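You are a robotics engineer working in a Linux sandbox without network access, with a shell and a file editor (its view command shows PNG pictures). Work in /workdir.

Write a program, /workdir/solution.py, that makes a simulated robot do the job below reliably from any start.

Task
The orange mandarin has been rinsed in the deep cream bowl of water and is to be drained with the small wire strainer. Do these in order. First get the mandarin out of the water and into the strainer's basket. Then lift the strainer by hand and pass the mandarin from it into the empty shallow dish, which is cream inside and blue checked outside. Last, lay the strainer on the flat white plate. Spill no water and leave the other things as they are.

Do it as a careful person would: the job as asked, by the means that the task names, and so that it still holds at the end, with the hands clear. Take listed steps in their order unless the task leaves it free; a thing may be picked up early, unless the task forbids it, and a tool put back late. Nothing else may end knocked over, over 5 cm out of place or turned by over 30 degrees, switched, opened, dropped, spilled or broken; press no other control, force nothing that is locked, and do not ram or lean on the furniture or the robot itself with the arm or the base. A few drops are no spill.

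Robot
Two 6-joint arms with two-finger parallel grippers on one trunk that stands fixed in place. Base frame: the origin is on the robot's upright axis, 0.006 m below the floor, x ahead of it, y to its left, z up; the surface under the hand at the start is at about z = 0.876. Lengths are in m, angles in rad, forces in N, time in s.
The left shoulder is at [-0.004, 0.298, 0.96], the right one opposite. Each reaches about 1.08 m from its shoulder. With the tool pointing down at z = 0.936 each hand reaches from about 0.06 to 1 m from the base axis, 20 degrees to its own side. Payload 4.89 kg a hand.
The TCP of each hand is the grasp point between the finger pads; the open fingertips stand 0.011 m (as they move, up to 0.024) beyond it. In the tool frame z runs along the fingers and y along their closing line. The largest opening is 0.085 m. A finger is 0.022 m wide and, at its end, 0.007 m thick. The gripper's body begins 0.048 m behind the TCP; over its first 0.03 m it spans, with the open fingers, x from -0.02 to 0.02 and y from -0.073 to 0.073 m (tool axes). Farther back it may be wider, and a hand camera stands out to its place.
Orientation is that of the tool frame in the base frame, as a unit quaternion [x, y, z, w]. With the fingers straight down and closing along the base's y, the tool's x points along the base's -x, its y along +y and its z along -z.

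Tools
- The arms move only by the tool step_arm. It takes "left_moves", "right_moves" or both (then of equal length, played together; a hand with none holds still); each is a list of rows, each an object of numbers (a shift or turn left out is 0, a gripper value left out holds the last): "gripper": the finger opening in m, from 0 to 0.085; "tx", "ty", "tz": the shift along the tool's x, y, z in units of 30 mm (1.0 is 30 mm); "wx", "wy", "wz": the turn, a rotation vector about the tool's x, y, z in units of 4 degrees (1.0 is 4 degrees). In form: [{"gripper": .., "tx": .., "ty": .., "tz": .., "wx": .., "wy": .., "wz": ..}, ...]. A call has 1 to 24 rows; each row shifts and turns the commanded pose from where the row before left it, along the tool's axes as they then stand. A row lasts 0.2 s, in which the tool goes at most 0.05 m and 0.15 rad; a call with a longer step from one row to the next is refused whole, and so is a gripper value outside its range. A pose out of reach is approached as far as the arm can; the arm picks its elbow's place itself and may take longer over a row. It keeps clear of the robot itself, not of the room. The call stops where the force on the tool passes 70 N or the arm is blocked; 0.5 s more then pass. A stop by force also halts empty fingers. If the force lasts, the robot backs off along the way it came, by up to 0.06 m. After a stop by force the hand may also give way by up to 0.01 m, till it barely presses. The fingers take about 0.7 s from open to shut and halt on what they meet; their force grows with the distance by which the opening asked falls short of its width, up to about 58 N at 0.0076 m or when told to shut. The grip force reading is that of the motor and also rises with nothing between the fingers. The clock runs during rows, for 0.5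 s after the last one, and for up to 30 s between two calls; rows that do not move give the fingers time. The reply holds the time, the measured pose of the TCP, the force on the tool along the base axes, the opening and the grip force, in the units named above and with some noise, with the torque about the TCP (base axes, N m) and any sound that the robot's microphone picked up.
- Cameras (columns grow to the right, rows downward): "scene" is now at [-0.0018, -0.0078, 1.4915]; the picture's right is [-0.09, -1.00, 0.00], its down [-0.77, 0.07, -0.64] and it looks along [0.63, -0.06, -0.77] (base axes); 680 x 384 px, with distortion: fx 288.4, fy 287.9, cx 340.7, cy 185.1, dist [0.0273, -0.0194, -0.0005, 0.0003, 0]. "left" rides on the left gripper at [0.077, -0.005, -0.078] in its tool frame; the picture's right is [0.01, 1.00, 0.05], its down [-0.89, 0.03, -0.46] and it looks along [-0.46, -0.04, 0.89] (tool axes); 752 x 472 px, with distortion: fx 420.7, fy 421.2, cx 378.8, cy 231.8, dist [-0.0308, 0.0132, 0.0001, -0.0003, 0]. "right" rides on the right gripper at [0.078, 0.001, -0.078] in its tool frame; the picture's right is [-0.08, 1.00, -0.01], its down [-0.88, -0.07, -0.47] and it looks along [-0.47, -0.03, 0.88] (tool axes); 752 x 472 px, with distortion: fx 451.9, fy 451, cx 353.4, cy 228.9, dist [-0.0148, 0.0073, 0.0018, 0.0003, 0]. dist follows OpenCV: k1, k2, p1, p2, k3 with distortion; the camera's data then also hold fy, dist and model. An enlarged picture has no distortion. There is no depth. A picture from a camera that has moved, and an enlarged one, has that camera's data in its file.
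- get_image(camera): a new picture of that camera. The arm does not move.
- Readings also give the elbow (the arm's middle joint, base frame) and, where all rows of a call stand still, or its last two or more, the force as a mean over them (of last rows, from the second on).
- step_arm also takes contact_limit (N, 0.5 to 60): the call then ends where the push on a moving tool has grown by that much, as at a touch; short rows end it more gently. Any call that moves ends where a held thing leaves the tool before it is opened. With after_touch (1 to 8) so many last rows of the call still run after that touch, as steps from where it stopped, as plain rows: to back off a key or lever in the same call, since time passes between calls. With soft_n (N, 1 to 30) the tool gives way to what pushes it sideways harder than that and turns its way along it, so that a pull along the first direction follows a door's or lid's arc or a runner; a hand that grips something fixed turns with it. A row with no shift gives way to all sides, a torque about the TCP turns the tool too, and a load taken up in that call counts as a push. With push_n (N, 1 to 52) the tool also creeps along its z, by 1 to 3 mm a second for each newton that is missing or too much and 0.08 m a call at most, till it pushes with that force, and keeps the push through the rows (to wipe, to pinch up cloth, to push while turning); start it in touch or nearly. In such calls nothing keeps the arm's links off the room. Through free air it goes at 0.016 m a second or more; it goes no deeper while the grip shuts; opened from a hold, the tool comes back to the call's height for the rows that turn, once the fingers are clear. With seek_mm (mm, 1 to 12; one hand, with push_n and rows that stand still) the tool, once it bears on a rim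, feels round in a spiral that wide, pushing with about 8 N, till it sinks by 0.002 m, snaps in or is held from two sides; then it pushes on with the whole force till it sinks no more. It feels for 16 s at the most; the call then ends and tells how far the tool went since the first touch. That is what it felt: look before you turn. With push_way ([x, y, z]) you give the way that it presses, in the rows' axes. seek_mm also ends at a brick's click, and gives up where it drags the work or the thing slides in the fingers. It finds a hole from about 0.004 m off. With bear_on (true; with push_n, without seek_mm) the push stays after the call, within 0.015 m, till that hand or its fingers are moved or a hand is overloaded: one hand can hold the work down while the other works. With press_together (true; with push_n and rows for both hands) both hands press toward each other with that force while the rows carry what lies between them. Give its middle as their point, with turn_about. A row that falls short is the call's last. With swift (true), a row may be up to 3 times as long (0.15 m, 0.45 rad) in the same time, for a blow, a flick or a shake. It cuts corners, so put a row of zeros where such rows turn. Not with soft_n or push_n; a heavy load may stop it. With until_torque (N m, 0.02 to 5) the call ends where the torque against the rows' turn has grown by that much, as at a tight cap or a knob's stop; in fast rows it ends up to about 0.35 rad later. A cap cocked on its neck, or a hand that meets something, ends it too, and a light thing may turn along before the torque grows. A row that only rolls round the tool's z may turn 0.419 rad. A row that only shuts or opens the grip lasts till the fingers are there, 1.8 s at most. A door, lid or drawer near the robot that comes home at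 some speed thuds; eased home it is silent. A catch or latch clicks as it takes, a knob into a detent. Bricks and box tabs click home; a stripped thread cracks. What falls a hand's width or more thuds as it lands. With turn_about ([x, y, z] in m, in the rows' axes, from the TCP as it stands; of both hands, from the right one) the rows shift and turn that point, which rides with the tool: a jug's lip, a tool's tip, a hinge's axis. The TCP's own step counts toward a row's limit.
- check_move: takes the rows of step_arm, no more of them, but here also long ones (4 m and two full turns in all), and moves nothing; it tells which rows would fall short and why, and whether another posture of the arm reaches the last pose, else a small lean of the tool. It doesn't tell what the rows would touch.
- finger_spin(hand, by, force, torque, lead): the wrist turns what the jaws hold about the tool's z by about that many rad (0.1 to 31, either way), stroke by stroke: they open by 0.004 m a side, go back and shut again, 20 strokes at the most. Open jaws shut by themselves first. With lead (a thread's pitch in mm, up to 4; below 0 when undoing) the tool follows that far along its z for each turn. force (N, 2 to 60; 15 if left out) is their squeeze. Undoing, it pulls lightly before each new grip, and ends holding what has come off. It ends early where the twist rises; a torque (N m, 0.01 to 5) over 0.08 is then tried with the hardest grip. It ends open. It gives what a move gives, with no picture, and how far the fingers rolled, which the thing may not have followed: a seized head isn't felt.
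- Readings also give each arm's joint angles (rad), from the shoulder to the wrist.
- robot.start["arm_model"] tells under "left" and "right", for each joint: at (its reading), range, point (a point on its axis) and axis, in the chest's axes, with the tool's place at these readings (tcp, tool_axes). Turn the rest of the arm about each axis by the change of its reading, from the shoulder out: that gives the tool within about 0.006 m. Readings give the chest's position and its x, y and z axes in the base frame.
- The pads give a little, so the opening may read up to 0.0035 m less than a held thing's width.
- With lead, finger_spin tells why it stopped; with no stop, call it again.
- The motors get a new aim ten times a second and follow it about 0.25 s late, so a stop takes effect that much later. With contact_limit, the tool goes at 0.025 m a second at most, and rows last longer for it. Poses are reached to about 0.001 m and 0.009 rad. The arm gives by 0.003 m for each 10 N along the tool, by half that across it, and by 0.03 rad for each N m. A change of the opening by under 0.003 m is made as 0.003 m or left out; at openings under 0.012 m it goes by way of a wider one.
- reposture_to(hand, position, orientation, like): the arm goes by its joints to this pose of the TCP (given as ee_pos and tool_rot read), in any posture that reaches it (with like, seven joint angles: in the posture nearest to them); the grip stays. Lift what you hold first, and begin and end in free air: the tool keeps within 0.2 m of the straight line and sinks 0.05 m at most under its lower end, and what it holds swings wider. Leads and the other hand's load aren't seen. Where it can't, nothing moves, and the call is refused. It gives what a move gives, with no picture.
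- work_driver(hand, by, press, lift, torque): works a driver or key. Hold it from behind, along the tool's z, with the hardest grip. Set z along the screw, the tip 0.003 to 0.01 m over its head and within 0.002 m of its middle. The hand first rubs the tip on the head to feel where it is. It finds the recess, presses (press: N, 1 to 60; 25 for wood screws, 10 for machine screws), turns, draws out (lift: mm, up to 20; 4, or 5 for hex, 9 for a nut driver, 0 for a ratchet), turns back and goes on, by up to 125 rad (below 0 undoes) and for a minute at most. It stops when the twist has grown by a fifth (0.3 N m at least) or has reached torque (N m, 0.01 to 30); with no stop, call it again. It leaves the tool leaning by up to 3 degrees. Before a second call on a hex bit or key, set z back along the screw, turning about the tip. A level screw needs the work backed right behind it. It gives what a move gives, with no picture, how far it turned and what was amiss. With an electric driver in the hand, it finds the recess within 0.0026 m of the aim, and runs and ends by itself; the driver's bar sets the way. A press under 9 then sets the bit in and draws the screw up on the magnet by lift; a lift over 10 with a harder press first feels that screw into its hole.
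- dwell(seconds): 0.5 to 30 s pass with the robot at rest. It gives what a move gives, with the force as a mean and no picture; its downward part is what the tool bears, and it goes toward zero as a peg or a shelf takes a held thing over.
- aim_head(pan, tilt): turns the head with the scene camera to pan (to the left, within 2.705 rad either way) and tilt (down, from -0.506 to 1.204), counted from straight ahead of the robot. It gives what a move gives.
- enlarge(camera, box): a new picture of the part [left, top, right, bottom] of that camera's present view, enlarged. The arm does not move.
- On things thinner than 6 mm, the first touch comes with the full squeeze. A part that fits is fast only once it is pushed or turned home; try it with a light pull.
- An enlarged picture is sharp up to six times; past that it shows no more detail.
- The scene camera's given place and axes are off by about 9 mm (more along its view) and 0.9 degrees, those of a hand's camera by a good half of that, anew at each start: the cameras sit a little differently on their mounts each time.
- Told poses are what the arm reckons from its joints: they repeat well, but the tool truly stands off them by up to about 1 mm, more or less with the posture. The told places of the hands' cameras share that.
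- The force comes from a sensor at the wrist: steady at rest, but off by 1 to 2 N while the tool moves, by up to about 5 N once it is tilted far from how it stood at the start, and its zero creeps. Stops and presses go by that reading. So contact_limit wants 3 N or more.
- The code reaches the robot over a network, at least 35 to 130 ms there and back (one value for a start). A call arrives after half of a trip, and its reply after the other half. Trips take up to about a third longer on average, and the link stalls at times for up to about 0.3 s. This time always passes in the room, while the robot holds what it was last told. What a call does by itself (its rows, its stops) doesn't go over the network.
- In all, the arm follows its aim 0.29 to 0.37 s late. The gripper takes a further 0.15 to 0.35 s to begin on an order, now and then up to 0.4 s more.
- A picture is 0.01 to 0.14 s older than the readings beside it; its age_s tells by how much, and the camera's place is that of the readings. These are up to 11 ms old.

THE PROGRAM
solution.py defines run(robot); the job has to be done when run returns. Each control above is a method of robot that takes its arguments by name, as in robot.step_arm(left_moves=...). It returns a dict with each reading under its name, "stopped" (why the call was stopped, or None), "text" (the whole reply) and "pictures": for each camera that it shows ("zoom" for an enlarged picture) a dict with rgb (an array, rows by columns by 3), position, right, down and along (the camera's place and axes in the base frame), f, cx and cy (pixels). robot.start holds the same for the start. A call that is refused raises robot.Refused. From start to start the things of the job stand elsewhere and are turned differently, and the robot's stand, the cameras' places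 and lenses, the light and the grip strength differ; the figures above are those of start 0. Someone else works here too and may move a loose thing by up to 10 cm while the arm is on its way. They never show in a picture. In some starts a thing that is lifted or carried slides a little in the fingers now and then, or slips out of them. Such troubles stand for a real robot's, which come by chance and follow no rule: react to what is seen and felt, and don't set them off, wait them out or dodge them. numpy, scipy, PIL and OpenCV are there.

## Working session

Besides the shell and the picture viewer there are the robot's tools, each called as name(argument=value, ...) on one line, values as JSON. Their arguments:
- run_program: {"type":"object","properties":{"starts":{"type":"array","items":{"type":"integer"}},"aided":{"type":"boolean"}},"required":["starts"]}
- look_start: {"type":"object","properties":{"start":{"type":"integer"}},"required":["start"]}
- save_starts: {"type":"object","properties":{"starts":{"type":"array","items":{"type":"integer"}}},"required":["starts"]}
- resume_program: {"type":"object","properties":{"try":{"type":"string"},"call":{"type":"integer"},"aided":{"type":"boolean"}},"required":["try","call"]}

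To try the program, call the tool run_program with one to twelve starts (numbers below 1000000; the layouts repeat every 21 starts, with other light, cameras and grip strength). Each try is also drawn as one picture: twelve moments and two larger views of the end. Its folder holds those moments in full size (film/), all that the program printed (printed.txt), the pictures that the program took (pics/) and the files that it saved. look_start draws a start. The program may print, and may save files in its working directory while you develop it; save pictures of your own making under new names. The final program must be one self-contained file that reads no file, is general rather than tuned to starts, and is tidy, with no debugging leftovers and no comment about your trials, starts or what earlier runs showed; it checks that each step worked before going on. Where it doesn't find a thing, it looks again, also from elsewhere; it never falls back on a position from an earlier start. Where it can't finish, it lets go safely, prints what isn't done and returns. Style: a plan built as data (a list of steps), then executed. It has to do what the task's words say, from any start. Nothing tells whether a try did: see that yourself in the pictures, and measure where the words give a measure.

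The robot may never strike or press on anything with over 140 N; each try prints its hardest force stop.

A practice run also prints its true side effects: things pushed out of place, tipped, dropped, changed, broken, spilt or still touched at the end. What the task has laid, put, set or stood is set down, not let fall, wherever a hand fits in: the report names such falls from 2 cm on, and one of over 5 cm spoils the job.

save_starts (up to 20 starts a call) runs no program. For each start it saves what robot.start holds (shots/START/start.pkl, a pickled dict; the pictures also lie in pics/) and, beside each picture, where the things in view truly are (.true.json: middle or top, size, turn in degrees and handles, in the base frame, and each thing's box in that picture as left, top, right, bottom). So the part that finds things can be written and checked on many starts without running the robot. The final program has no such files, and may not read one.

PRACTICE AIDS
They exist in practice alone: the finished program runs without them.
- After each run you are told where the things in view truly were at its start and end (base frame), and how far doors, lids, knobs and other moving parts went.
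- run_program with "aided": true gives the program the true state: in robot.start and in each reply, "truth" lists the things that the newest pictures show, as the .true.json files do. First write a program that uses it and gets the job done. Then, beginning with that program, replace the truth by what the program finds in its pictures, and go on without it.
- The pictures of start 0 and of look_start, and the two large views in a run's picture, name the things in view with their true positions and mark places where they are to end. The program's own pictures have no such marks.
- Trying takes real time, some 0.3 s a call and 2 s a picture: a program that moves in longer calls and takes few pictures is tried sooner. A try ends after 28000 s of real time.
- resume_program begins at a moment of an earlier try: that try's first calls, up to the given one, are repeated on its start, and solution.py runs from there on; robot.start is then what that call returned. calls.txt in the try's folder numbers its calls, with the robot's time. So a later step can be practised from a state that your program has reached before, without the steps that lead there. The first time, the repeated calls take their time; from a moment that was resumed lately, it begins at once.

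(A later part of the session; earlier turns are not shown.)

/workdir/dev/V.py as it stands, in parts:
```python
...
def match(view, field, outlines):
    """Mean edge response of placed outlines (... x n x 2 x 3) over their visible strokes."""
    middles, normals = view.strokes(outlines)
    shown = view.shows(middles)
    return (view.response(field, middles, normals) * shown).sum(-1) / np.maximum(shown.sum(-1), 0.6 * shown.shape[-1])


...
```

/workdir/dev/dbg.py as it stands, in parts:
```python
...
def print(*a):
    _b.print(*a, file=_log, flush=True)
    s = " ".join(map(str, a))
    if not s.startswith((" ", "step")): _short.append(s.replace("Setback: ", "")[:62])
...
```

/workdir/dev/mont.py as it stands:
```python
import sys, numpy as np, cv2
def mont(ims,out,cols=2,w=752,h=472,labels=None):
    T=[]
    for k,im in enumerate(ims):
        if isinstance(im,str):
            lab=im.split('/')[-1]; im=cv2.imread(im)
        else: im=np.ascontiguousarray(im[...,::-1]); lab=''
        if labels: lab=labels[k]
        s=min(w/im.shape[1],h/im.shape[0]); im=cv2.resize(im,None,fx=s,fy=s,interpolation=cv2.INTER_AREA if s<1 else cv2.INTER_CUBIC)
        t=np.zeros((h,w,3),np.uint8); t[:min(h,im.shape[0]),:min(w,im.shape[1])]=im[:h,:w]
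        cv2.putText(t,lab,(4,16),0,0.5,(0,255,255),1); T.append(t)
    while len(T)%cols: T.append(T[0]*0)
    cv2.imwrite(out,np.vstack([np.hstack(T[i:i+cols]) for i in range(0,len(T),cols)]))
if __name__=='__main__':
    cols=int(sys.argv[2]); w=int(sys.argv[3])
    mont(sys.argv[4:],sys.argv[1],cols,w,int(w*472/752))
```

```bash
cd /workdir/dev; sed -n 305,335p p6_job.py; cat p1_geom.py p2_shapes.py p3_view.py
```

```text
        return options

    def pourings(self, hand, grip):
        """Ways to tip the basket over its nose, skimming the dish's floor, with the strainer held at grip."""
        dish, heights = VESSELS["dish"], self.clutter.heights(self.things)
        centre = place(self.things["dish"]) - dish.height * Z
        heights[heights == dish.height] = 0
        hull = np.concatenate(hand_parts(0.018) + [transform(grip, STRAINER_BODY)])
        way = []
        for tilt in np.arange(20, 81, 5) * DEG:
            tool = shift(-0.014) @ turn(tilt * Y) @ inverse(grip)
            points = transform(tool, hull)
            surface = np.interp(np.hypot(points[:, 0], points[:, 1]), (0.033, dish.radius), (dish.floor, dish.height))
            way.append(shift(z=(surface - points[:, 2]).max() + 0.004) @ tool)
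        hover = shift(0.055, 0, HEADROOM + 0.037) @ inverse(grip)
        options = []
        for spin in (shift(*centre) @ turn(yaw * Z) for yaw in COMPASS):
            hemmed_in = np.mean(self.clutter.lookup(heights, transform(spin, np.outer((0.09, 0.12, 0.16), X))) != 0)
            options.append(self.rate(hand, spin @ hover, [spin @ pose for pose in way], hull, heights, 0.6 * hemmed_in))
        return options

    def layings(self, hand, grip):
        """Ways to lay the strainer across the plate: the basket in its hollow, the handle on its rim."""
        plate, heights = VESSELS["plate"], self.clutter.heights(self.things)
        centre = place(self.things["plate"]) + (plate.floor - plate.height) * Z
        heights[heights == plate.height] = 0
        hull = np.concatenate(hand_parts(HANDLE_OPENING) + [transform(grip, STRAINER_BODY)])
        rests = [shift(*centre) @ turn(yaw * Z) @ shift(0.04, 0, 0.038) @ turn(-9.5 * DEG * Y) @ inverse(grip)
                 for yaw in COMPASS]
        return [self.rate(hand, shift(z=0.11) @ rest, [rest], hull, heights) for rest in rests]

import itertools
from collections import namedtuple

import cv2
import numpy as np
from scipy import ndimage
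from scipy.optimize import least_squares
from scipy.spatial.transform import Rotation

X, Y, Z = np.eye(3)
DEG = np.pi / 180
HANDS = ("left", "right")


# ---------------------------------------------------------------- geometry
# Poses are 4 x 4 matrices; lengths are in m and angles in rad.

def unit(v):
    return v / (np.linalg.norm(v, axis=-1, keepdims=True) + 1e-12)


def wrap(angle):
    return (angle + np.pi) % (2 * np.pi) - np.pi


def make_pose(position=(0, 0, 0), rotation=None):
    pose = np.eye(4)
    pose[:3, 3] = position
    if rotation is not None:
        pose[:3, :3] = rotation
    return pose


def shift(x=0.0, y=0.0, z=0.0):
    return make_pose((x, y, z))


def turn(rotvec):
    return make_pose(rotation=cv2.Rodrigues(np.asarray(rotvec, float))[0])


def inverse(pose):
    back = pose[:3, :3].T
    return make_pose(-back @ pose[:3, 3], back)


def place(pose):
    return pose[:3, 3]


def heading(pose):
    return np.arctan2(pose[1, 0], pose[0, 0])


def transform(pose, points):
    return np.asarray(points) @ pose[:3, :3].T + pose[:3, 3]


def turn_between(a, b):
    """Rotation vector from pose a to pose b, in the axes of a."""
    return Rotation.from_matrix(a[:3, :3].T @ b[:3, :3]).as_rotvec()


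def apart(a, b):
    """Horizontal distance between two points."""
    return float(np.hypot(a[0] - b[0], a[1] - b[1]))


# ---------------------------------------------------------------- shapes
# An outline is an array of short strokes (n x 2 x 3) in the thing's own frame.

def polyline(corners, spacing):
    strokes = []
    for a, b in zip(corners, corners[1:]):
        n = max(1, round(np.linalg.norm(np.subtract(b, a)) / spacing))
        points = np.linspace(a, b, n + 1)
        strokes += zip(points, points[1:])
    return np.array(strokes)


def circle(radius, n=48):
    angles = np.linspace(0, 2 * np.pi, n + 1)
    return polyline(radius * np.stack([np.cos(angles), np.sin(angles), 0 * angles], 1), 1.0)


def mirrored(*parts):
    half = np.concatenate(parts)
    return np.concatenate([half, half * [1, -1, 1]])


OPEN_FINGERS = mirrored(*(polyline(edge, spacing) for edge, spacing in (
    ([(-0.006, 0.0427, 0.0104), (0.006, 0.0427, 0.0104)], 0.002),
    ([(-0.011, 0.0427, 0.005), (-0.011, 0.0427, -0.016)], 0.003),
    ([(0.010, 0.0432, 0.0084), (0.010, 0.0488, 0.0084)], 0.0007),
    ([(0.011, 0.0493, 0.006), (0.011, 0.0493, -0.020)], 0.003),
    ([(0.011, 0.0442, 0.006), (0.011, 0.0442, -0.020)], 0.005),
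    ([(0.011, 0.0427, 0.006), (0.011, 0.0427, -0.020)], 0.005))))

# The strainer's frame lies in the middle of its rim: z out of the basket, the handle along -x.
BASKET_RADIUS = 0.0337
STRAINER_RIM = circle(BASKET_RADIUS, 36)
STRAINER_HANDLE = mirrored(polyline([(-0.037, 0.0097, -0.0015), (-0.056, 0.0061, -0.0015), (-0.134, 0.008, -0.0005),
                                     (-0.1405, 0.0057, -0.0005), (-0.143, 0, -0.0005)], 0.005))
STRAINER_EAR = mirrored(polyline([(0.037, 0.0073, -0.003), (0.0435, 0.0067, -0.003), (0.0465, 0.004, -0.003),
                                  (0.0465, 0, -0.003)], 0.005))
HANDLE_FLANKS = np.array(list(itertools.product(np.arange(-0.15, -0.07, 0.008), (-0.027, -0.021, 0.021, 0.027), [0])))
STRAINER = np.concatenate([STRAINER_RIM, STRAINER_HANDLE, STRAINER_EAR])
BASKET_BODY = np.concatenate([circle(radius, 12)[:, 0] - depth * Z for radius, depth in (
    (0.036, -0.002), (0.036, 0.004), (0.030, 0.018), (0.025, 0.028), (0.016, 0.035), (0.004, 0.037))])
STRAINER_BODY = np.concatenate([BASKET_BODY, STRAINER_HANDLE[::2, 1] - 0.001 * Z, STRAINER_EAR[:, 1] - 0.001 * Z])
STRAINER_MIDDLE = np.array([-0.045, 0, 0])
HANDLE_SLOPE = 14 * DEG
STRAINER_LYING = shift(z=0.038) @ turn(-HANDLE_SLOPE * Y)

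Vessel = namedtuple("Vessel", "radius height floor")
VESSELS = {"bowl": Vessel(0.0747, 0.066, 0.008), "dish": Vessel(0.066, 0.030, 0.004), "plate": Vessel(0.095, 0.020, 0.006)}
FRUIT_RADIUS, FRUIT_HALF_HEIGHT = 0.0305, 0.023
FRUIT_SEAT = np.array([0, 0, 0.011])
FRUIT_BODY = np.concatenate([circle(0.03, 8)[:, 0], circle(0.018, 8)[:, 0] - FRUIT_HALF_HEIGHT * Z])


def fingertip_reach(opening):
    """How far the fingertips stand beyond the TCP."""
    return float(np.interp(opening, (0.018, 0.04, 0.06, 0.075, 0.085), (0.024, 0.0224, 0.019, 0.015, 0.011)))


def hand_parts(opening):
    """Corner points, in the tool's frame, of each finger, each linkage, the palm and the camera."""
    def slab(x, y, z):
        return list(itertools.product(x, y, [z]))

    half, tip, pad = opening / 2, fingertip_reach(opening), (-0.011, 0.011)
    finger = np.array(slab(pad, (half, half + 0.008), tip) + slab(pad, (half, half + 0.015), tip - 0.02)
                      + slab(pad, (half, half + 0.015), tip - 0.04))
    link = np.array(slab(pad, (half, half + 0.03), tip - 0.042) + slab((-0.02, 0.02), (half, 0.06 + 0.3 * half), -0.045))
    palm = np.concatenate([circle(0.043, 6)[:, 0] + depth * Z for depth in (-0.075, -0.14)])
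    camera = np.array([corner for z in (-0.07, -0.11) for corner in slab((0.06, 0.11), (-0.022, 0.022), z)])
    return [finger, finger * [1, -1, 1], link, link * [1, -1, 1], palm, camera]


# ---------------------------------------------------------------- pictures

class View:
    """A picture with its camera."""

    def __init__(self, picture, correction=None):
        self.rgb = np.asarray(picture["rgb"], np.float32)
        axes = Rotation.from_matrix(np.array([picture[k] for k in ("right", "down", "along")]).T)
        self.camera = make_pose(picture["position"], axes.as_matrix())
        if correction is not None:
            self.camera = self.camera @ correction
        self.focal = np.array([picture["f"], picture.get("fy", picture["f"])])
        self.centre = np.array([picture["cx"], picture["cy"]])
        self.dist = np.array(picture.get("dist", np.zeros(5)), float)
        tone = cv2.GaussianBlur(np.log(self.rgb + 0.3 * np.median(self.rgb) + 5), (0, 0), 0.9)
        gx, gy = cv2.Sobel(tone, -1, 1, 0), cv2.Sobel(tone, -1, 0, 1)
        power = (gx * gx + gy * gy).sum(2) + 1e-9
        # Edge contrast in units of the picture's grain, and edge direction as a doubled angle.
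        self.contrast = np.sqrt(power) / max(float(np.sqrt(np.median(power))), 0.02)
        self.edginess = self.contrast ** 2 / (self.contrast ** 2 + 12)
        self.direction = np.dstack([(gx * gx - gy * gy).sum(2), 2 * (gx * gy).sum(2)]) / power[..., None]
        self.colour = self.white_balanced()
        red, green, blue = np.moveaxis(self.colour, 2, 0)
        self.hue = (green - blue) / np.maximum(red - blue, 0.01)
        orange = (blue < 0.47 * red) & (self.hue > 0.17) & (self.hue < 0.72) & (red > 0.25)
        self.orange = cv2.morphologyEx(orange.astype(np.uint8), cv2.MORPH_OPEN, np.ones((3, 3)))
        self.clear = np.pad(np.ones(np.subtract(orange.shape, 6), np.uint8), 3)

    def white_balanced(self):
        """The picture, scaled so that its usual pale colour is (1, 1, 1)."""
        smooth = cv2.GaussianBlur(self.rgb, (0, 0), 1.0) + 1
        some = smooth.reshape(-1, 3)[::7]
        pale = (some.min(1) > 0.55 * some.max(1)) & (some.mean(1) > 0.5 * some.mean())
        return smooth / np.median(some[pale] if pale.any() else some, 0)

    def project(self, points):
        local = transform(inverse(self.camera), points)
        depth = np.maximum(local[..., 2], 1e-3)
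        x, y = local[..., 0] / depth, local[..., 1] / depth
        k1, k2, p1, p2, k3 = self.dist
        r2 = np.minimum(x * x + y * y, 2.5)
        gain = 1 + r2 * (k1 + r2 * (k2 + r2 * k3))
        return np.stack([x * gain + 2 * p1 * x * y + p2 * (r2 + 2 * x * x),
                         y * gain + 2 * p2 * x * y + p1 * (r2 + 2 * y * y)], -1) * self.focal + self.centre

    def rays(self, pixels):
        bent = ((np.asarray(pixels, float) - self.centre) / self.focal).reshape(-1, 1, 2)
        flat = cv2.undistortPoints(bent, np.eye(3), self.dist)[:, 0]
        return unit(np.column_stack([flat, np.ones(len(flat))])) @ self.camera[:3, :3].T

    def pixels_per_metre(self, point):
        return self.focal[0] / max(transform(inverse(self.camera), point)[2], 0.05)

    def hide(self, pixels):
        """Mark the hull of these pixels as covered by something near."""
        hull = cv2.convexHull(np.clip(pixels, -5000, 5000).astype(np.int32).reshape(-1, 1, 2))
        cv2.fillConvexPoly(self.clear, hull, 0)
        cv2.polylines(self.clear, [hull], True, 0, 5)

    def shows(self, pixels):
        return self.sample(self.clear, pixels) > 0

    def sample(self, image, pixels):
        """Values of an image at pixels (... x n x 2); zero outside the picture."""
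        grid = pixels.reshape(-1, pixels.shape[-2], 2).astype(np.float32)
        values = [cv2.remap(image, grid[i:i + 30000], None, cv2.INTER_LINEAR) for i in range(0, len(grid), 30000)]
        return np.concatenate(values).reshape(pixels.shape[:-1] + image.shape[2:])

    def edges(self, blur, levelled):
        """Field of oriented edges; levelled, every clear edge counts the same."""
        weight = self.edginess if levelled else self.contrast
        return cv2.GaussianBlur(self.direction * weight[..., None], (0, 0), max(blur, 0.3))

    def mean_at(self, image, points):
        """Mean of an image where these points (... x n x 3) show in it."""
        return self.sample(image, self.project(points)).mean(-1)

    def strokes(self, outline):
        """Middles and normals, in the picture, of an outline's strokes."""
        ends = self.project(outline)
        along = unit(ends[..., 1, :] - ends[..., 0, :])
        return ends.mean(-2), along[..., ::-1] * [1, -1]

    def response(self, field, pixels, normals):
        value = self.sample(field, pixels)
        nx, ny = normals[..., 0], normals[..., 1]
        return value[..., 0] * (nx * nx - ny * ny) + value[..., 1] * 2 * nx * ny


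Fit = namedtuple("Fit", "pose scale support")


def fit_outline(view, outline, guess, spread, reach=0.006, width=0.001):
    """Pull an outline onto the picture's edges.

    spread tells how far the guess may be off: shift (3) and turn (3) in its own axes, and scale.
    The result's support is the share of the visible strokes that then lie on an edge.
    """
    spread = np.array(spread, float)
    zoom = view.pixels_per_metre(place(guess))
    field = view.edges(width * zoom, levelled=False)
    slack = max(1.0, 0.8 * width * zoom)

    def posed(x):
        d = x * spread
        return guess @ shift(*d[:3]) @ turn(d[3:6]), 1 + d[6]

    def strokes(x):
        pose, scale = posed(x)
        return view.strokes(transform(pose, outline * scale))

    def nearest_edges(x, span):
        middles, normals = strokes(x)
        offsets = np.linspace(-1, 1, 41) * max(span * zoom, 3 * slack)
        profile = view.response(field, middles[:, None] + offsets[:, None] * normals[:, None], normals[:, None])
        crest = (profile[:, 1:-1] >= profile[:, :-2]) & (profile[:, 1:-1] > profile[:, 2:])
        profile = np.maximum(profile[:, 1:-1] * crest, 0)
        best = (np.sqrt(profile) * np.exp(-(offsets[1:-1] / offsets[-1]) ** 2)).argmax(1)
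        weight = np.clip((profile[np.arange(len(best)), best] - 1.0) / 2.0, 0, 1) * view.shows(middles)
        return middles, normals, offsets[best + 1], weight

    x = np.zeros(7)
    for span in (reach, reach * 0.6, reach * 0.35, reach * 0.2):
        middles, normals, gaps, weight = nearest_edges(x, span)

        def misfit(trial):
            miss = (((strokes(trial)[0] - middles) * normals).sum(1) - gaps) / max(slack, 0.25 * span * zoom)
            return np.concatenate([weight * np.sign(miss) * np.sqrt(np.log1p(4 * miss * miss)), trial])

        x = least_squares(misfit, x, max_nfev=15).x
    middles, _, gaps, weight = nearest_edges(x, 0.0)
    shown = max(view.shows(middles).sum(), len(outline) / 4)
    return Fit(*posed(x), float((weight * (np.abs(gaps) < 1.6 * slack)).sum() / shown))


def mounting_error(view, tool):
    """Correction of a hand camera's told pose, in the tool's frame, from where it sees the open fingers."""
    span = np.arange(-0.012, 0.0121, 0.001)
    shifts = np.array(list(itertools.product(span, span, span[::2])))
    middles, normals = view.strokes(transform(tool, OPEN_FINGERS + shifts[:, None, None]))
    scores = view.response(view.edges(2.0, levelled=True), middles, normals).mean(1)
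    best = shifts[scores.argmax()]
    fit = fit_outline(view, OPEN_FINGERS, tool @ shift(*best), (0.005,) * 3 + (0.3 * DEG,) * 3 + (0,), 0.0015, 0.0001)
    return inverse(fit.pose) @ tool, fit.support
```

```bash
cd /workdir/dev; cat p4_find.py; cat pv.py ed.py st.py
```

```text
# ---------------------------------------------------------------- finding things

WORK_AREA = ((0.24, 1.06), (-0.66, 0.72))
STRAINER_SPREAD = (0.01, 0.01, 0.002, 0.08, 0.12, 0.1, 0.01)
RIM_SPREAD = (0.01, 0.01, 0, 0, 0, 0, 0.015)
GOOD_SUPPORT = 0.6


def plane_grid(region, level, step):
    xs, ys = np.meshgrid(*(np.arange(low, high, step) for low, high in region), indexing="ij")
    return np.stack([xs, ys, np.full(xs.shape, level)], -1)


def around(point, radius):
    return [(value - radius, value + radius) for value in point[:2]]


def match(view, field, outlines):
    """Mean edge response of placed outlines (... x n x 2 x 3) over their visible strokes."""
    middles, normals = view.strokes(outlines)
    shown = view.shows(middles)
    return (view.response(field, middles, normals) * shown).sum(-1) / np.maximum(shown.sum(-1), 0.6 * shown.shape[-1])


def best_places(view, region, level, count, rate, step=0.004):
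    """The places on the plane z = level that rate(places, edge field) likes best, the best first."""
    grid = plane_grid(region, level, step)
    shown = ndimage.binary_dilation(view.shows(view.project(grid)), iterations=12)
    if not shown.any():
        return []
    cells = grid[shown]
    field = view.edges(0.7 * step * view.pixels_per_metre(cells.mean(0)), levelled=True)
    scores = np.zeros(shown.shape)
    scores[shown] = np.concatenate([rate(chunk, field) for chunk in np.array_split(cells, len(cells) // 2000 + 1)])
    peaks = (scores == ndimage.maximum_filter(scores, 5)) & (scores > 0.05)
    return grid[peaks][np.argsort(-scores[peaks])[:count]]


def best_fit(fits):
    sound = [fit for fit in fits if fit.support > GOOD_SUPPORT and abs(fit.scale - 1) < 0.07]
    return max(sound, key=lambda fit: fit.support, default=None)


def strainer_hints(view, region, level):
    """Rough poses at which the strainer may lie, each with a score, the best first.

    It shows as a tangle of fine edges, or the mandarin, within a ring that has a thin handle, on plain ground.
    """
    def turned(shape, n):
        return np.array([transform(turn(2 * np.pi * k / n * Z) @ STRAINER_LYING, shape) for k in range(n)])

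    def basket_likeness(points, field):
        rim = match(view, field, points[:, None, None, None] + turned(circle(BASKET_RADIUS, 14), 4)).max(1)
        inside, outside = (points[:, None] + circle(radius, 16)[:, 0] + 0.025 * Z for radius in (0.02, 0.06))
        return rim + 3 * view.mean_at(tangle, inside) + view.mean_at(plain, outside) - 1

    blur = 0.004 * view.pixels_per_metre([*np.mean(region, 1), level])
    tangle = cv2.GaussianBlur(view.edginess, (0, 0), blur) - np.linalg.norm(view.edges(blur, levelled=True), axis=2)
    tangle, plain = np.minimum(tangle + view.orange, 0.3), (1 - view.edginess) * view.clear
    wires, flanks = turned(STRAINER_HANDLE, 120), turned(HANDLE_FLANKS, 120)
    hints = []
    for point in best_places(view, region, level, 12, basket_likeness):
        field = view.edges(0.0025 * view.pixels_per_metre(point), levelled=True)
        scores = basket_likeness(point[None], field) + match(view, field, wires + point) + 2 * view.mean_at(plain, flanks + point)
        hints.append((scores.max(), shift(*point) @ turn(2 * np.pi * scores.argmax() / len(scores) * Z) @ STRAINER_LYING))
    return sorted(hints, key=lambda hint: -hint[0])


def find_strainer(view, region, level, guess):
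    """Fit of the strainer near the guess, or else in the region; None if it isn't seen."""
    def fitted(pose):
        fit = fit_outline(view, STRAINER, pose, STRAINER_SPREAD)
        crowding = view.mean_at(view.edginess * view.clear, transform(fit.pose, HANDLE_FLANKS))
        return fit._replace(support=fit.support - max(0, crowding - 0.25))

    def rocked(pose):
        return shift(*place(pose)) @ turn(heading(pose) * Z)

    fits = [] if guess is None else [fitted(guess), fitted(rocked(guess))]
    if any(fit.support > 0.75 for fit in fits):
        return best_fit(fits)
    poses = [pose for _, pose in strainer_hints(view, region, level)[:3]]
    fits += [fit for fit in map(fitted, poses + [rocked(pose) for pose in poses[:1]])
             if view.mean_at(view.clear, transform(fit.pose, STRAINER[:, 0])) > 0.5]
    return best_fit(fits)


def is_pale_inside(view, vessel, rim):
    """Whether the inside of a rim is pale, and no darker than the counter round it."""
    def brightness(radii, depth):
        pixels = view.project(transform(rim, np.concatenate([circle(r * vessel.radius)[:, 0] for r in radii]) - depth * Z))
        return np.log(view.sample(view.colour, pixels)[view.shows(pixels)]).mean(1)

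    inside, outside = brightness((0.45, 0.6, 0.75, 0.88), 0), brightness((1.3, 1.5, 1.7), vessel.height)
    return min(len(inside), len(outside)) >= 8 and np.median(inside) > max(np.median(outside) - 0.08, -0.1)


def find_vessel(view, name, region, level, guess, others):
    """Fit of a vessel's rim near the guess, or else in the region, but not at the others' places; or None."""
    def fitted(point):
        return fit_outline(view, circle(vessel.radius), shift(*point[:2], top), RIM_SPREAD, width=0.0012)

    def rim_likeness(points, field):
        return match(view, field, points[:, None, None] + circle(vessel.radius, 30))

    def encloses(fit, pose):
        return pose is not None and apart(place(fit.pose), place(pose)) < vessel.radius

    vessel = VESSELS[name]
    top = level + vessel.height
    fits = [] if guess is None else [fitted(place(guess))]
    if any(fit.support > 0.8 for fit in fits) and best_fit(fits):
        return best_fit(fits)
    fits += map(fitted, best_places(view, region, top, 4, rim_likeness))
    return best_fit([fit for fit in fits if not any(encloses(fit, other) for other in others)
                     and (name == "bowl" or encloses(fit, guess) or is_pale_inside(view, vessel, fit.pose))])


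class Sighting(namedtuple("Sighting", "origin ray sine hull")):
    """The cone under which a camera sees a round orange thing; sine is that of its half angle."""

    def at_height(self, z):
        return self.origin + self.ray * (z - self.origin[2]) / min(self.ray[2], -0.05)

    def radius_at(self, point):
        return self.sine * np.linalg.norm(point - self.origin)


def orange_sightings(view):
    sightings = []
    for contour in cv2.findContours(view.orange, cv2.RETR_EXTERNAL, cv2.CHAIN_APPROX_NONE)[0]:
        if cv2.contourArea(contour) < 120:
            continue
        filled = cv2.fillConvexPoly(np.zeros_like(view.orange), cv2.convexHull(contour), 1)
        peel = (filled & view.orange) > 0
        hull = cv2.findContours(filled, cv2.RETR_EXTERNAL, cv2.CHAIN_APPROX_NONE)[0][0][:, 0]
        free = view.shows(hull)
        if peel.sum() < 0.55 * filled.sum() or not 0.24 < np.median(view.hue[peel]) < 0.64 or free.mean() < 0.25:
            continue
        rays = view.rays(hull[free])
        axis = np.linalg.lstsq(rays, np.ones(len(rays)), rcond=None)[0]
        sine = np.sqrt(max(1 - 1 / (axis @ axis), 1e-9))
        if np.linalg.norm(np.cross(rays, unit(axis)), axis=1).std() < 0.14 * sine:
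            sightings.append(Sighting(place(view.camera), unit(axis), sine, hull))
    return sightings


def find_mandarin(view, level):
    """Sighting of an orange thing as large as the mandarin, were its middle at that level; or None."""
    def misfit(sighting):
        point = sighting.at_height(level)
        inside = all(low < value < high for value, (low, high) in zip(point, WORK_AREA))
        return abs(sighting.radius_at(point) / (0.95 * FRUIT_RADIUS) - 1) if inside else 1

    return min((s for s in orange_sightings(view) if misfit(s) < 0.22), key=misfit, default=None)


class Clutter:
    """Where the counter was seen to be bare, and how high things may stand elsewhere."""

    STEP = 0.005
    UNKNOWN = 0.10

    def __init__(self):
        self.cells = plane_grid(WORK_AREA, 0.0, self.STEP)
        self.sheets = []

    def add(self, view, level, things):
        """Note the large, smooth, counter-coloured stretches of a picture; the last few pictures count."""
        tint = np.log(view.colour)
        plain = (view.contrast < 3.5) & (tint.mean(2) > -0.9) & (np.ptp(tint, axis=2) < 0.4) & (view.clear > 0)
        plain = cv2.blur(plain.astype(np.float32), (5, 5))
        sheet = ndimage.binary_opening(view.sample(plain, view.project(self.cells + level * Z)) > 0.9, iterations=3)
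        labels = ndimage.label(sheet)[0]
        areas = np.bincount(labels[sheet], minlength=1) * self.STEP ** 2
        sheet &= (areas > max(0.012, areas.max() / 4))[labels]
        if "strainer" in things:
            for along, radius in ((0, 0.065), (-0.07, 0.04), (-0.125, 0.04)):
                sheet |= self.distances(transform(things["strainer"], along * X)) < radius
        if "mandarin" in things:
            sheet |= self.distances(place(things["mandarin"])) < 0.055
        self.sheets = self.sheets[-5:] + [sheet]

    def heights(self, things):
        """Heights over the counter: zero where it is bare, below zero in front of its edge."""
        bare = np.any(self.sheets, 0)
        heights = np.where(bare, 0.0, self.UNKNOWN)
        if bare.any():
            counter = cv2.fillConvexPoly(np.zeros(bare.shape, np.uint8), cv2.convexHull(cv2.findNonZero(np.uint8(bare))), 1)
            heights[(counter.cumsum(0) < 3) & counter.any(0)] = -1
        for margin, name in itertools.product((0.035, 0.008), ("plate", "dish", "bowl")):
            if name in things:
                within = self.distances(place(things[name])) < VESSELS[name].radius + margin
                heights[within & ((heights > 0) | (margin < 0.01))] = VESSELS[name].height
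        return heights

    def room(self, heights):
        """Distance of each cell from whatever isn't bare counter."""
        return ndimage.distance_transform_edt(np.pad(heights == 0, 1))[1:-1, 1:-1] * self.STEP

    def distances(self, point):
        return np.linalg.norm(self.cells[..., :2] - point[:2], axis=-1)

    def lookup(self, heights, points):
        index = np.round((points[:, :2] - self.cells[0, 0, :2]) / self.STEP).astype(int)
        return heights[tuple(np.clip(index, 0, np.subtract(heights.shape, 1)).T)]

    def risk(self, heights, points):
        """How much these points (z from the counter) crowd what stands there; unknown things may be tall."""
        top = self.lookup(heights, points)
        touching = (top > 0) * np.clip((top + 0.01 - points[:, 2]) / 0.02, 0, 1)
        looming = (top == self.UNKNOWN) * np.clip((0.3 - points[:, 2]) / 0.2, 0, 1)
        return float(touching.sum() + 0.1 * looming.sum())


import sys,pickle,cv2,numpy as np
from mont import mont
def load(run):
    P=pickle.load(open(f'/workdir/runs/{run}/pics.pkl','rb'))
    for p in P: p['rgb']=cv2.imdecode(p['rgb'],1)
    return P
if __name__=='__main__':
    P=load(sys.argv[1]); ids=[int(a) for a in sys.argv[2:]]
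    mont([P[i]['rgb'] for i in ids],'/tmp/m.png',2 if len(ids)<=4 else 3,752 if len(ids)<=4 else 560,472 if len(ids)<=4 else 352,[str(i) for i in ids])
def sub(fn, *pairs):
    s=open(fn).read()
    for a,b in zip(pairs[::2],pairs[1::2]):
        assert s.count(a)==1,(s.count(a),a)
        s=s.replace(a,b)
    open(fn,'w').write(s)
def block(fn,start,end,new):
    s=open(fn).read(); assert s.count(start)==1,(s.count(start),start)
    i=s.index(start); j=len(s) if end is None else s.index(end,i+1)
    open(fn,'w').write(s[:i]+new+s[j:])
import sys,glob,re
# per step: best support of each look ('!' = not found)
for f in sorted(glob.glob('/workdir/runs/%s/log.txt'%sys.argv[1]),key=lambda f:int(re.findall(r'start(\d+)',f)[0])):
    s=f.split('/')[-2][4:]
    for l in open(f):
        if l.startswith('step'): s+=' |'+l.split()[1]
        elif l.startswith('Setback'): s+=' <<'+l[9:50].strip()+'>>'
        elif l.startswith(('  spot','  grip s')) and 'mandarin' not in l[:16] and 'bowl' not in l[:12]:
            v=[float(x) for x in re.findall(r'\((?:np.float\d+\()?(-?[\d.]+)\)?, ',l)]
            s+=' %s%s%d'%('!' if 'False' in l else '',l.split()[1][0] if 'spot' in l else 'g',100*max(v,default=0))
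        elif l.startswith('  spot mandarin'): s+=' !m' if 'False' in l else ' m'
    print(s[:int(sys.argv[2]) if len(sys.argv)>2 else 330])
```

```bash
cd /workdir; ls runs/030_start1018; grep -n "step:\|Setback" runs/030_start1018/log.txt | head -30; awk '/step: lift the strainer/{f=1} f{print; n++} n>75{exit}' runs/030_start1018/log.txt | cut -c1-220
```

```text
calls.txt
film
film.png
log.txt
pics
pics.pkl
printed.txt
solution.py
8:step: get ready
15:step: find the things
32:step: feel the height of the counter
39:step: take the mandarin
63:step: set the mandarin in the basket
90:step: lift the strainer
111:step: tip the mandarin into the dish
116:Setback: stopped in row 8 (right hand): the held thing left the tool; the commanded pose is now the measured one
120:Setback: the strainer is no longer in the hand
200:Setback: the strainer is nowhere to be seen
201:step: take the mandarin
280:Setback: the strainer is nowhere to be seen
281:step: take the mandarin
364:Setback: the strainer is nowhere to be seen
365:step: take the mandarin
441:Setback: the strainer is nowhere to be seen
442:step: take the mandarin
518:Setback: the strainer is nowhere to be seen
519:step: take the mandarin
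595:Setback: the strainer is nowhere to be seen
596:step: take the mandarin
678:Setback: the strainer is nowhere to be seen
679:step: take the mandarin
755:Setback: the strainer is nowhere to be seen
step: lift the strainer
  choose the viewpoint right 0.53 of 34
    #51 t86 left rows 17 [0.3785, 0.4794, 1.2013] w 0.0764 0.1 F [0.1, -0.2, -0.4] q6 -0.609 
    #52 t90 right rows 16 [0.5827, -0.1523, 1.1241] w 0.0852 0.1 F [-0.6, 1.3, -0.2] q6 0.272 
    #53 pic 23 right
  spot strainer True [578.0 -148.2 904.2] err [-0.0 -0.2 1.2] ypr [77.1 -15.2 2.9] [(0.99, 1.0), (0.92, 1.0)]
    #54 t92 right rows 1 [0.5827, -0.1527, 1.1244] w 0.04 0.3 F [-0.3, 1.4, -0.2] q6 0.271 
  choose the strainer right 0.20 of 20
    #55 t96 right rows 19 [0.5626, -0.214, 0.9607] w 0.04 0.0 F [-0.4, -0.5, 0.6] q6 1.67 
    #56 pic 24 right
  spot strainer True [578.2 -147.8 903.7] err [0.2 0.2 0.7] ypr [76.6 -12.3 -2.5] [(0.93, 0.99), (0.92, 0.99)]
    #57 t99 right rows 12 [0.5702, -0.1797, 0.9128] w 0.04 0.0 F [-1.0, 0.1, 1.8] q6 1.787 
    #58 pic 25 right
  spot strainer True [578.5 -146.6 902.1] err [0.5 1.4 -0.9] ypr [76.9 -14.8 -4.8] [(1.0, 1.0), (0.98, 1.0)]
    #59 t102 right rows 6 [0.5702, -0.1798, 0.913] w 0.0179 13.5 F [-1.3, 0.2, 1.9] q6 1.787 
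    #60 t103 right rows 1 [0.5702, -0.1798, 0.913] w 0.0179 87.6 F [-1.4, 0.2, 2.1] q6 1.787 
      truth mandarin [0.587, -0.105, 0.95] yaw -136.0 tilt 24
      truth strainer [0.578, -0.148, 0.928] yaw 76.0 tilt 3
    #61 t105 right rows 6 [0.5702, -0.1797, 0.9381] w 0.0179 87.3 F [0.1, 0.5, -0.7] q6 1.789 
    #62 pic 26 right
  grip strainer [70.2 0.1 35.8] [15.7 -0.1 2.3] err [0.0 1.6 1.1] [(0.94, 1.0)]
step: tip the mandarin into the dish
  choose the dish right 0.63 of 18
      truth mandarin [0.699, -0.084, 0.905] yaw -40.0 tilt 158
      truth strainer [0.363, -0.503, 0.874] yaw -129.0 tilt 49
    #63 t107 right rows 24 [0.5662, -0.1693, 1.0468] w 0.0 65.9 F [-0.9, 0.5, 1.4] q6 1.679 stopped in row 8 (right hand): the held thing left the tool; the commanded pose is now the
Setback: stopped in row 8 (right hand): the held thing left the tool; the commanded pose is now the measured one
      truth mandarin [0.695, -0.087, 0.904] yaw -41.0 tilt 172
      truth strainer [0.337, -0.515, 0.84] yaw -99.0 tilt 94
    #64 pic 27 right
Setback: the strainer is no longer in the hand
  choose the viewpoint right 0.23 of 56
      truth mandarin [0.692, -0.091, 0.901] yaw -39.0 tilt 177
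      truth strainer [0.35, -0.741, 0.032] yaw -45.0 tilt 3
    #65 t110 right rows 9 [0.5646, -0.145, 1.2534] w 0.0 68.0 F [-1.0, 0.6, 0.1] q6 1.319  heard: thud
    #66 pic 28 right
  spot strainer False  [(0.01, 1.0), (0.0, 1.0), (0.07, 1.0), (0.0, 1.0), (0.15, 1.0), (0.08, 1.0)]
    #67 pic 29 scene
    #68 pic 30 scene
    #69 pic 31 scene
    #70 pic 32 scene
    #71 pic 33 scene
  spot strainer False  [(0.16, 1.0), (0.14, 1.0), (0.08, 1.0), (0.07, 1.0)]
    #72 pic 34 scene
  spot strainer False  [(0.15, 1.0), (0.17, 1.0), (0.16, 1.0), (0.07, 1.0)]
    #73 pic 35 scene
  spot strainer False  [(0.04, 1.0), (0.03, 0.99), (0.1, 1.0), (0.02, 1.0)]
    #74 pic 36 scene
  spot strainer False  [(0.17, 1.0), (0.24, 1.0), (0.12, 1.0), (0.21, 1.0)]
    #75 pic 37 scene
  spot strainer False  [(0.19, 1.0), (0.1, 1.0), (0.08, 1.0), (0.21, 1.0)]
    #76 t120 right rows 16 [0.3573, -0.6184, 1.2012] w 0.0 68.4 F [-0.6, 0.4, -0.2] q6 -0.967 
    #77 pic 38 scene
    #78 pic 39 scene
    #79 pic 40 scene
    #80 pic 41 scene
    #81 pic 42 scene
  spot strainer False  [(0.12, 1.0), (0.1, 1.0), (0.0, 1.0), (0.01, 1.0)]
    #82 pic 43 scene
  spot strainer False  [(0.11, 1.0), (0.08, 1.0), (0.02, 1.0), (0.02, 1.0)]
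    #83 pic 44 scene
  spot strainer False  [(0.13, 1.0), (0.03, 1.0), (0.08, 1.0), (0.14, 1.0)]
    #84 pic 45 scene
  spot strainer False  [(0.0, 1.0), (0.05, 1.0), (0.09, 1.0), (0.0, 1.0)]
    #85 pic 46 scene
  spot strainer False  [(0.0, 1.0), (0.0, 1.0), (0.07, 1.0), (0.0, 1.0)]
  choose the viewpoint left 0.51 of 65
    #86 t129 left rows 14 [0.4104, 0.0218, 1.2389] w 0.0764 0.0 F [0.4, 0.6, 0.1] q6 0.335 
    #87 pic 47 left
  spot strainer False  [(0.03, 1.0), (0.01, 1.0), (0.29, 1.0), (0.03, 1.0)]
  choose the viewpoint left 0.54 of 44
    #88 t132 left rows 8 [0.6102, 0.0515, 1.2097] w 0.0764 0.1 F [-0.7, -0.6, -0.9] q6 0.354 
    #89 pic 48 left
  spot strainer False  [(0.21, 1.0), (0.23, 1.0), (0.09, 1.0), (0.09, 1.0)]
  choose the viewpoint right 0.41 of 47
    #90 t137 left rows 15 [0.3791, 0.48, 1.1995] w 0.0764 0.2 F [0.3, -0.5, -0.5] q6 -0.616 
```

```bash
cd /workdir; cat > dev/slips.py <<'E'
import glob,re,sys
for f in sorted(glob.glob('/workdir/runs/%s/log.txt'%(sys.argv[1] if len(sys.argv)>1 else '*'))):
    L=open(f).read().split('\n')
    for i,l in enumerate(L):
        if l.startswith('    #') and 'left the tool' in l:
            print('==',f.split('/')[-2])
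            # previous arm call and truths
            j=max(k for k in range(i) if L[k].startswith('    #') and 'rows' in L[k])
            ps=[L[k] for k in range(j) if 'truth strainer' in L[k]][-1:]
            print(*ps); print(L[j][:130])
            for k in range(j+1,i+4):
                if 'truth strainer' in L[k] or 'truth mand' in L[k] or k==i: print(L[k][:150])
E
python3 dev/slips.py | head -150
```

```text
== 010_start4
      truth strainer [0.455, -0.2, 0.893] yaw 156.0 tilt 0
    #32 t56 left rows 1 [0.4936, 0.2298, 0.9105] w 0.0607 0.7 F [0.0, -0.1, -0.1] q6 1.026 
    #33 t58 left rows 1 [0.4937, 0.2296, 0.9103] w 0.0581 0.1 F [0.5, -0.6, 0.4] q6 1.026 stopped in row 1 (left hand): the held thing left the tool; 
      truth mandarin [0.493, 0.228, 0.96] yaw -97.0 tilt 0
== 010_start7
      truth strainer [0.547, -0.17, 0.898] yaw 116.0 tilt 0
    #32 t56 left rows 1 [0.4346, 0.286, 0.9157] w 0.0612 1.1 F [0.4, 0.6, 0.5] q6 0.709 
    #33 t58 left rows 1 [0.4347, 0.2858, 0.9155] w 0.0573 0.1 F [0.0, 0.8, 0.7] q6 0.709 stopped in row 1 (left hand): the held thing left the tool; t
      truth mandarin [0.434, 0.285, 0.965] yaw -96.0 tilt 0
== 029_start1003
      truth strainer [0.566, -0.206, 0.913] yaw 128.0 tilt 3
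    #61 t100 right rows 6 [0.5845, -0.2304, 0.9224] w 0.018 18.1 F [-0.7, 1.2, -1.8] q6 0.763 
      truth mandarin [0.55, -0.167, 0.913] yaw -147.0 tilt 17
      truth strainer [0.573, -0.207, 0.894] yaw 127.0 tilt 14
    #63 t102 right rows 24 [0.5845, -0.2306, 0.9959] w 0.0 18.4 F [-1.0, 1.1, -0.3] q6 0.764 stopped in row 5 (right hand): the held thing left the to
      truth mandarin [0.546, -0.177, 0.913] yaw -145.0 tilt 9
      truth strainer [0.571, -0.212, 0.888] yaw 127.0 tilt 2
== 029_start1003
      truth strainer [0.57, -0.212, 0.913] yaw 126.0 tilt 3
    #75 t120 right rows 6 [0.5892, -0.2382, 0.9239] w 0.018 18.8 F [-0.9, 1.0, -1.6] q6 0.761 
      truth mandarin [0.433, -0.189, 0.892] yaw 5.0 tilt 147
      truth strainer [0.595, -0.187, 0.893] yaw 79.0 tilt 29
    #77 t125 right rows 24 [0.5763, -0.1136, 1.0313] w 0.0 15.9 F [-1.7, -0.4, 0.4] q6 0.278 stopped in row 18 (right hand): the held thing left the t
      truth mandarin [0.419, -0.207, 0.889] yaw 12.0 tilt 169
      truth strainer [0.598, -0.188, 0.891] yaw 79.0 tilt 30
== 029_start1005
      truth strainer [0.499, -0.155, 0.921] yaw 96.0 tilt 3
    #62 t104 right rows 6 [0.5031, -0.187, 0.9315] w 0.018 52.1 F [-0.2, -0.8, -0.6] q6 1.347 
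      truth mandarin [0.516, -0.107, 0.917] yaw -109.0 tilt 19
      truth strainer [0.519, -0.154, 0.907] yaw 100.0 tilt 18
    #64 t106 right rows 24 [0.503, -0.187, 1.0142] w 0.0032 1.1 F [-0.4, -0.2, 0.8] q6 1.349 stopped in row 6 (right hand): the held thing left the to
      truth mandarin [0.507, -0.119, 0.917] yaw -104.0 tilt 37
      truth strainer [0.514, -0.161, 0.896] yaw 99.0 tilt 2
== 030_start1013
      truth strainer [0.452, -0.23, 0.918] yaw 150.0 tilt 14
    #63 t100 right rows 6 [0.4812, -0.2473, 0.9347] w 0.018 63.2 F [-1.6, 0.7, -0.5] q6 0.403 
      truth mandarin [0.442, -0.222, 0.922] yaw -138.0 tilt 33
      truth strainer [0.478, -0.245, 0.899] yaw 149.0 tilt 3
    #65 t102 right rows 24 [0.4813, -0.2481, 0.9973] w 0.0 58.9 F [-2.4, 0.3, 0.3] q6 0.4 stopped in row 5 (right hand): the held thing left the tool;
== 030_start1013
      truth strainer [0.484, -0.07, 1.027] yaw -148.0 tilt 21
    #90 t155 right rows 24 [0.5114, -0.053, 1.0494] w 0.018 73.4 F [-1.5, 0.5, 0.0] q6 -0.033 
      truth strainer [0.534, -0.225, 0.899] yaw -130.0 tilt 2
    #95 t158 right rows 14 [0.5339, -0.2552, 1.0491] w 0.0 41.2 F [-3.1, -0.7, -0.1] q6 -0.66 stopped in row 11 (right hand): the held thing left the 
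== 030_start1018
      truth strainer [0.578, -0.148, 0.928] yaw 76.0 tilt 3
    #61 t105 right rows 6 [0.5702, -0.1797, 0.9381] w 0.0179 87.3 F [0.1, 0.5, -0.7] q6 1.789 
      truth mandarin [0.699, -0.084, 0.905] yaw -40.0 tilt 158
      truth strainer [0.363, -0.503, 0.874] yaw -129.0 tilt 49
    #63 t107 right rows 24 [0.5662, -0.1693, 1.0468] w 0.0 65.9 F [-0.9, 0.5, 1.4] q6 1.679 stopped in row 8 (right hand): the held thing left the too
      truth mandarin [0.695, -0.087, 0.904] yaw -41.0 tilt 172
      truth strainer [0.337, -0.515, 0.84] yaw -99.0 tilt 94
```

View /workdir/runs/030_start1018/film.png

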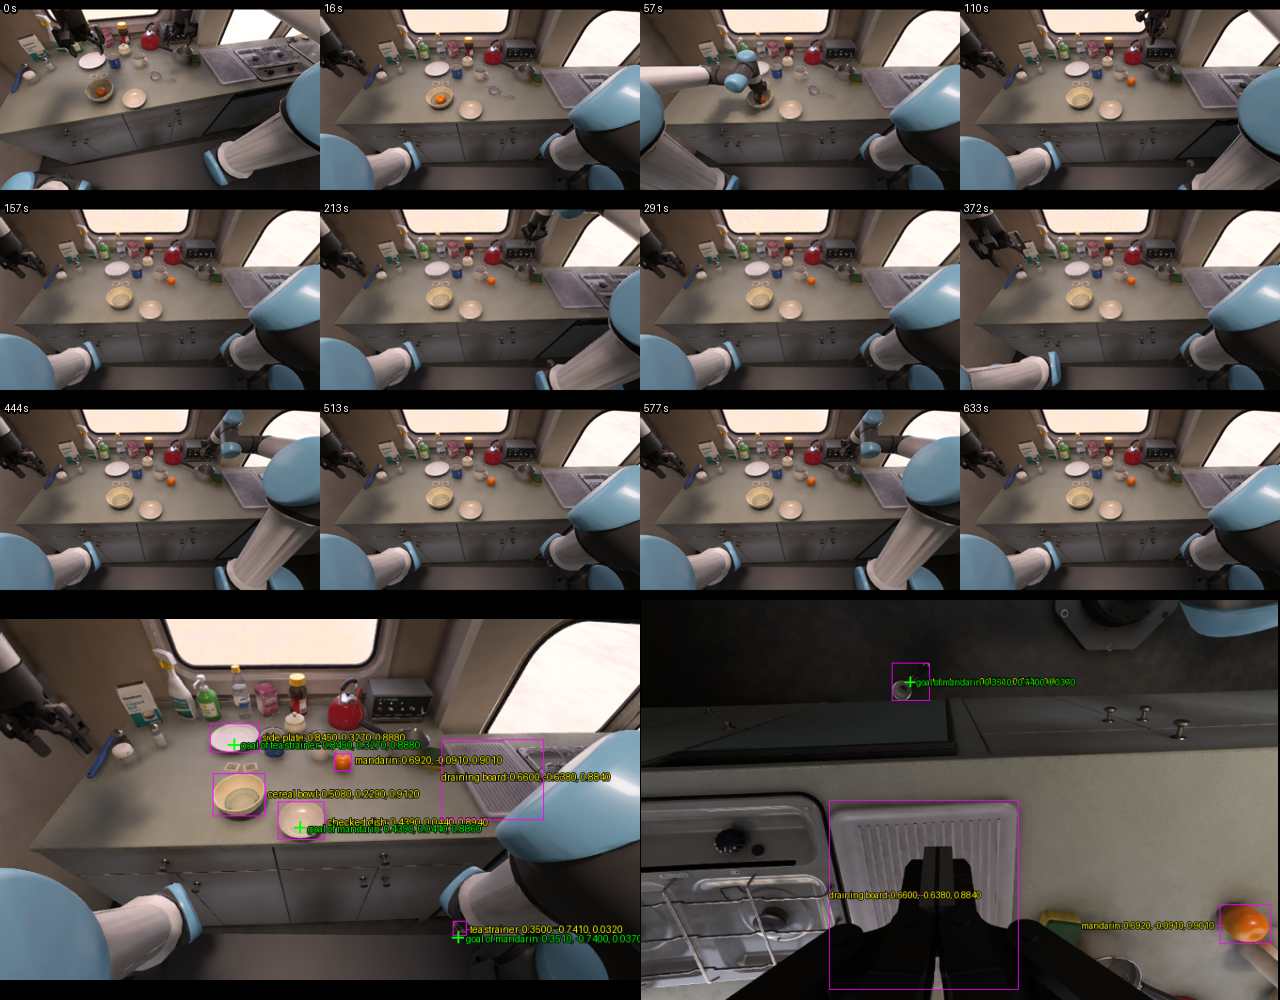

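```bash
cd /workdir/dev; python3 st.py '030*' 420 | grep -v 1018; python3 - <<'E'
import glob,re,numpy as np
# jumps of things in truth while no hand is near
for f in sorted(glob.glob('/workdir/runs/0[23]*/log.txt')):
    last={};step=''
    for l in open(f):
        if l.startswith('step'): step=l.strip()
        m=re.match(r'\s+truth (\w+) \[(.*?)\] yaw (\S+)',l)
        if m:
            n=m[1];c=np.array(eval(m[2]))
            if n in last and np.linalg.norm((c-last[n])[:2])>0.022 and abs(c[2]-last[n][2])<0.012 and (n in('dish','plate','bowl') or c[2]<0.92): print(f.split('/')[-2],step,n,last[n],c)
            last[n]=c
E
```

```text
start1008 |get |find m d100 p100 s91 |feel |take s93 m m |set s93 s91 s89 s89 m |lift s99 s100 g81 |tip g98 d95 g98 d90 g98 g96 !d57 g94 g96 d90 m |take g95 g91 s87 !s31 s93 s89 s90 g86 |lay g98 p92 g97 p92 p87 s91 |withdraw
start1009 |get |find m d100 p88 s99 |feel |take s97 m m |set s71 s74 s81 s81 m |lift s93 s98 s100 g98 |tip g98 d92 g98 d92 g98 g100 !d42 g93 g93 d96 m |take g93 g98 s88 !s23 !s59 s92 s96 s97 s95 g92 |lay g85 p100 g95 p93 p100 s91 |withdraw
start1010 |get |find m d100 p100 s95 |feel |take s87 m m |set s88 s96 s87 s86 m |lift s77 s96 s98 g97 |tip g97 d92 g95 d96 g93 g93 d67 g93 g93 d92 m |take g93 g95 |lay g95 p89 g97 p89 p98 s88 |withdraw
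start1011 |get |find m d100 p98 s93 |feel |take s81 m m |set s92 s92 s80 s80 m |lift s93 s93 g100 |tip g100 d96 g100 g98 d67 g90 g92 d90 m |take g92 g94 s94 !s37 !s37 s83 s90 s97 s98 g95 |lay g90 p92 g93 p100 p100 s92 |withdraw
start1012 |get |find m d100 p100 s92 |feel |take s97 m m |set s97 s95 s92 s93 m |lift s97 s95 s100 g98 |tip g100 d96 g100 g97 d83 g93 g93 d93 m |take g93 g92 s91 !s44 !s34 s95 s95 s98 g90 |lay g93 p100 g91 p92 p96 s89 |withdraw
start1013 |get |find m d100 p88 s73 |feel |take s94 m m |set s77 s65 s97 s96 m |lift s90 s93 g85 |tip <<stopped in row 5 (right hand): the held t>> <<the strainer is no longer in the hand>> s83 s85 m |lift s90 s97 g93 |tip g96 d92 g97 g90 d100 g91 g89 d100 m |take g91 <<stopped in row 11 (right hand): the held>> <<the strainer is no longer in the hand>> !m d100 m |take s89 s93 s91 s92 g87 |lay g87 p96 p94 s87 |withdr
start1014 |get |find m d98 p100 s87 |feel |take s86 m m |set s88 s93 s95 s95 m |lift s92 s90 g72 |tip g79 d92 g78 g82 d67 g98 g98 d95 m |take g98 g98 |lay g92 p93 g90 p96 p95 s90 |withdraw
start1015 |get |find m d100 p100 s94 |feel |take s94 m m |set s88 s88 s93 s94 m |lift s95 s100 g95 |tip g97 d96 g97 d93 g97 g93 !d25 g97 g98 d98 m |take g98 g90 s91 s96 s93 g95 |lay g95 p100 g93 p89 p98 s93 |withdraw
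start1016 |get |find m d100 p100 s94 |feel |take s83 m m |set s92 s92 s85 s83 m |lift s91 s100 s100 g93 |tip g97 d90 g97 d88 g97 g98 d99 g89 g85 d85 m |take g85 g92 s95 s93 s94 g92 |lay g86 p92 g89 p100 p98 s93 |withdraw
start1017 |get |find m d99 p100 s63 |feel |take s92 m m |set s68 s92 s89 s92 m |lift s93 s92 s100 g81 |tip g85 d80 g91 d85 g91 g80 d82 g89 g90 d74 m |take g90 g93 s95 s97 s82 s81 g83 |lay g100 p96 g98 p100 p98 s92 |withdraw
start1019 |get |find m d100 p100 s93 |feel |take s75 m m |set s89 s92 s92 s94 m |lift s92 s89 s93 g80 |tip g87 d92 g88 d91 g85 g91 !d57 g93 g93 d100 m |take g93 g93 |lay g95 p96 g98 p93 p92 s90 |withdraw
023_start14 step: take the strainer in a hand that reaches the plate strainer [ 0.484 -0.301  0.887] [ 0.432 -0.275  0.89 ]
029_start1003 step: tip the mandarin into the dish mandarin [ 0.433 -0.189  0.892] [ 0.419 -0.207  0.889]
029_start1004 step: take the strainer in a hand that reaches the plate strainer [0.519 0.379 0.886] [0.508 0.32  0.885]
030_start1008 step: take the strainer in a hand that reaches the plate strainer [0.558 0.417 0.9  ] [0.632 0.433 0.9  ]
030_start1009 step: take the strainer in a hand that reaches the plate strainer [ 0.445 -0.181  0.89 ] [ 0.422 -0.241  0.89 ]
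030_start1009 step: take the strainer in a hand that reaches the plate strainer [ 0.42  -0.244  0.89 ] [ 0.411 -0.27   0.89 ]
030_start1011 step: take the strainer in a hand that reaches the plate strainer [ 0.482 -0.26   0.899] [ 0.537 -0.271  0.899]
030_start1012 step: take the strainer in a hand that reaches the plate strainer [ 0.483 -0.262  0.893] [ 0.434 -0.2    0.893]
030_start1017 step: take the strainer in a hand that reaches the plate strainer [ 0.602 -0.259  0.887] [ 0.677 -0.295  0.887]
```

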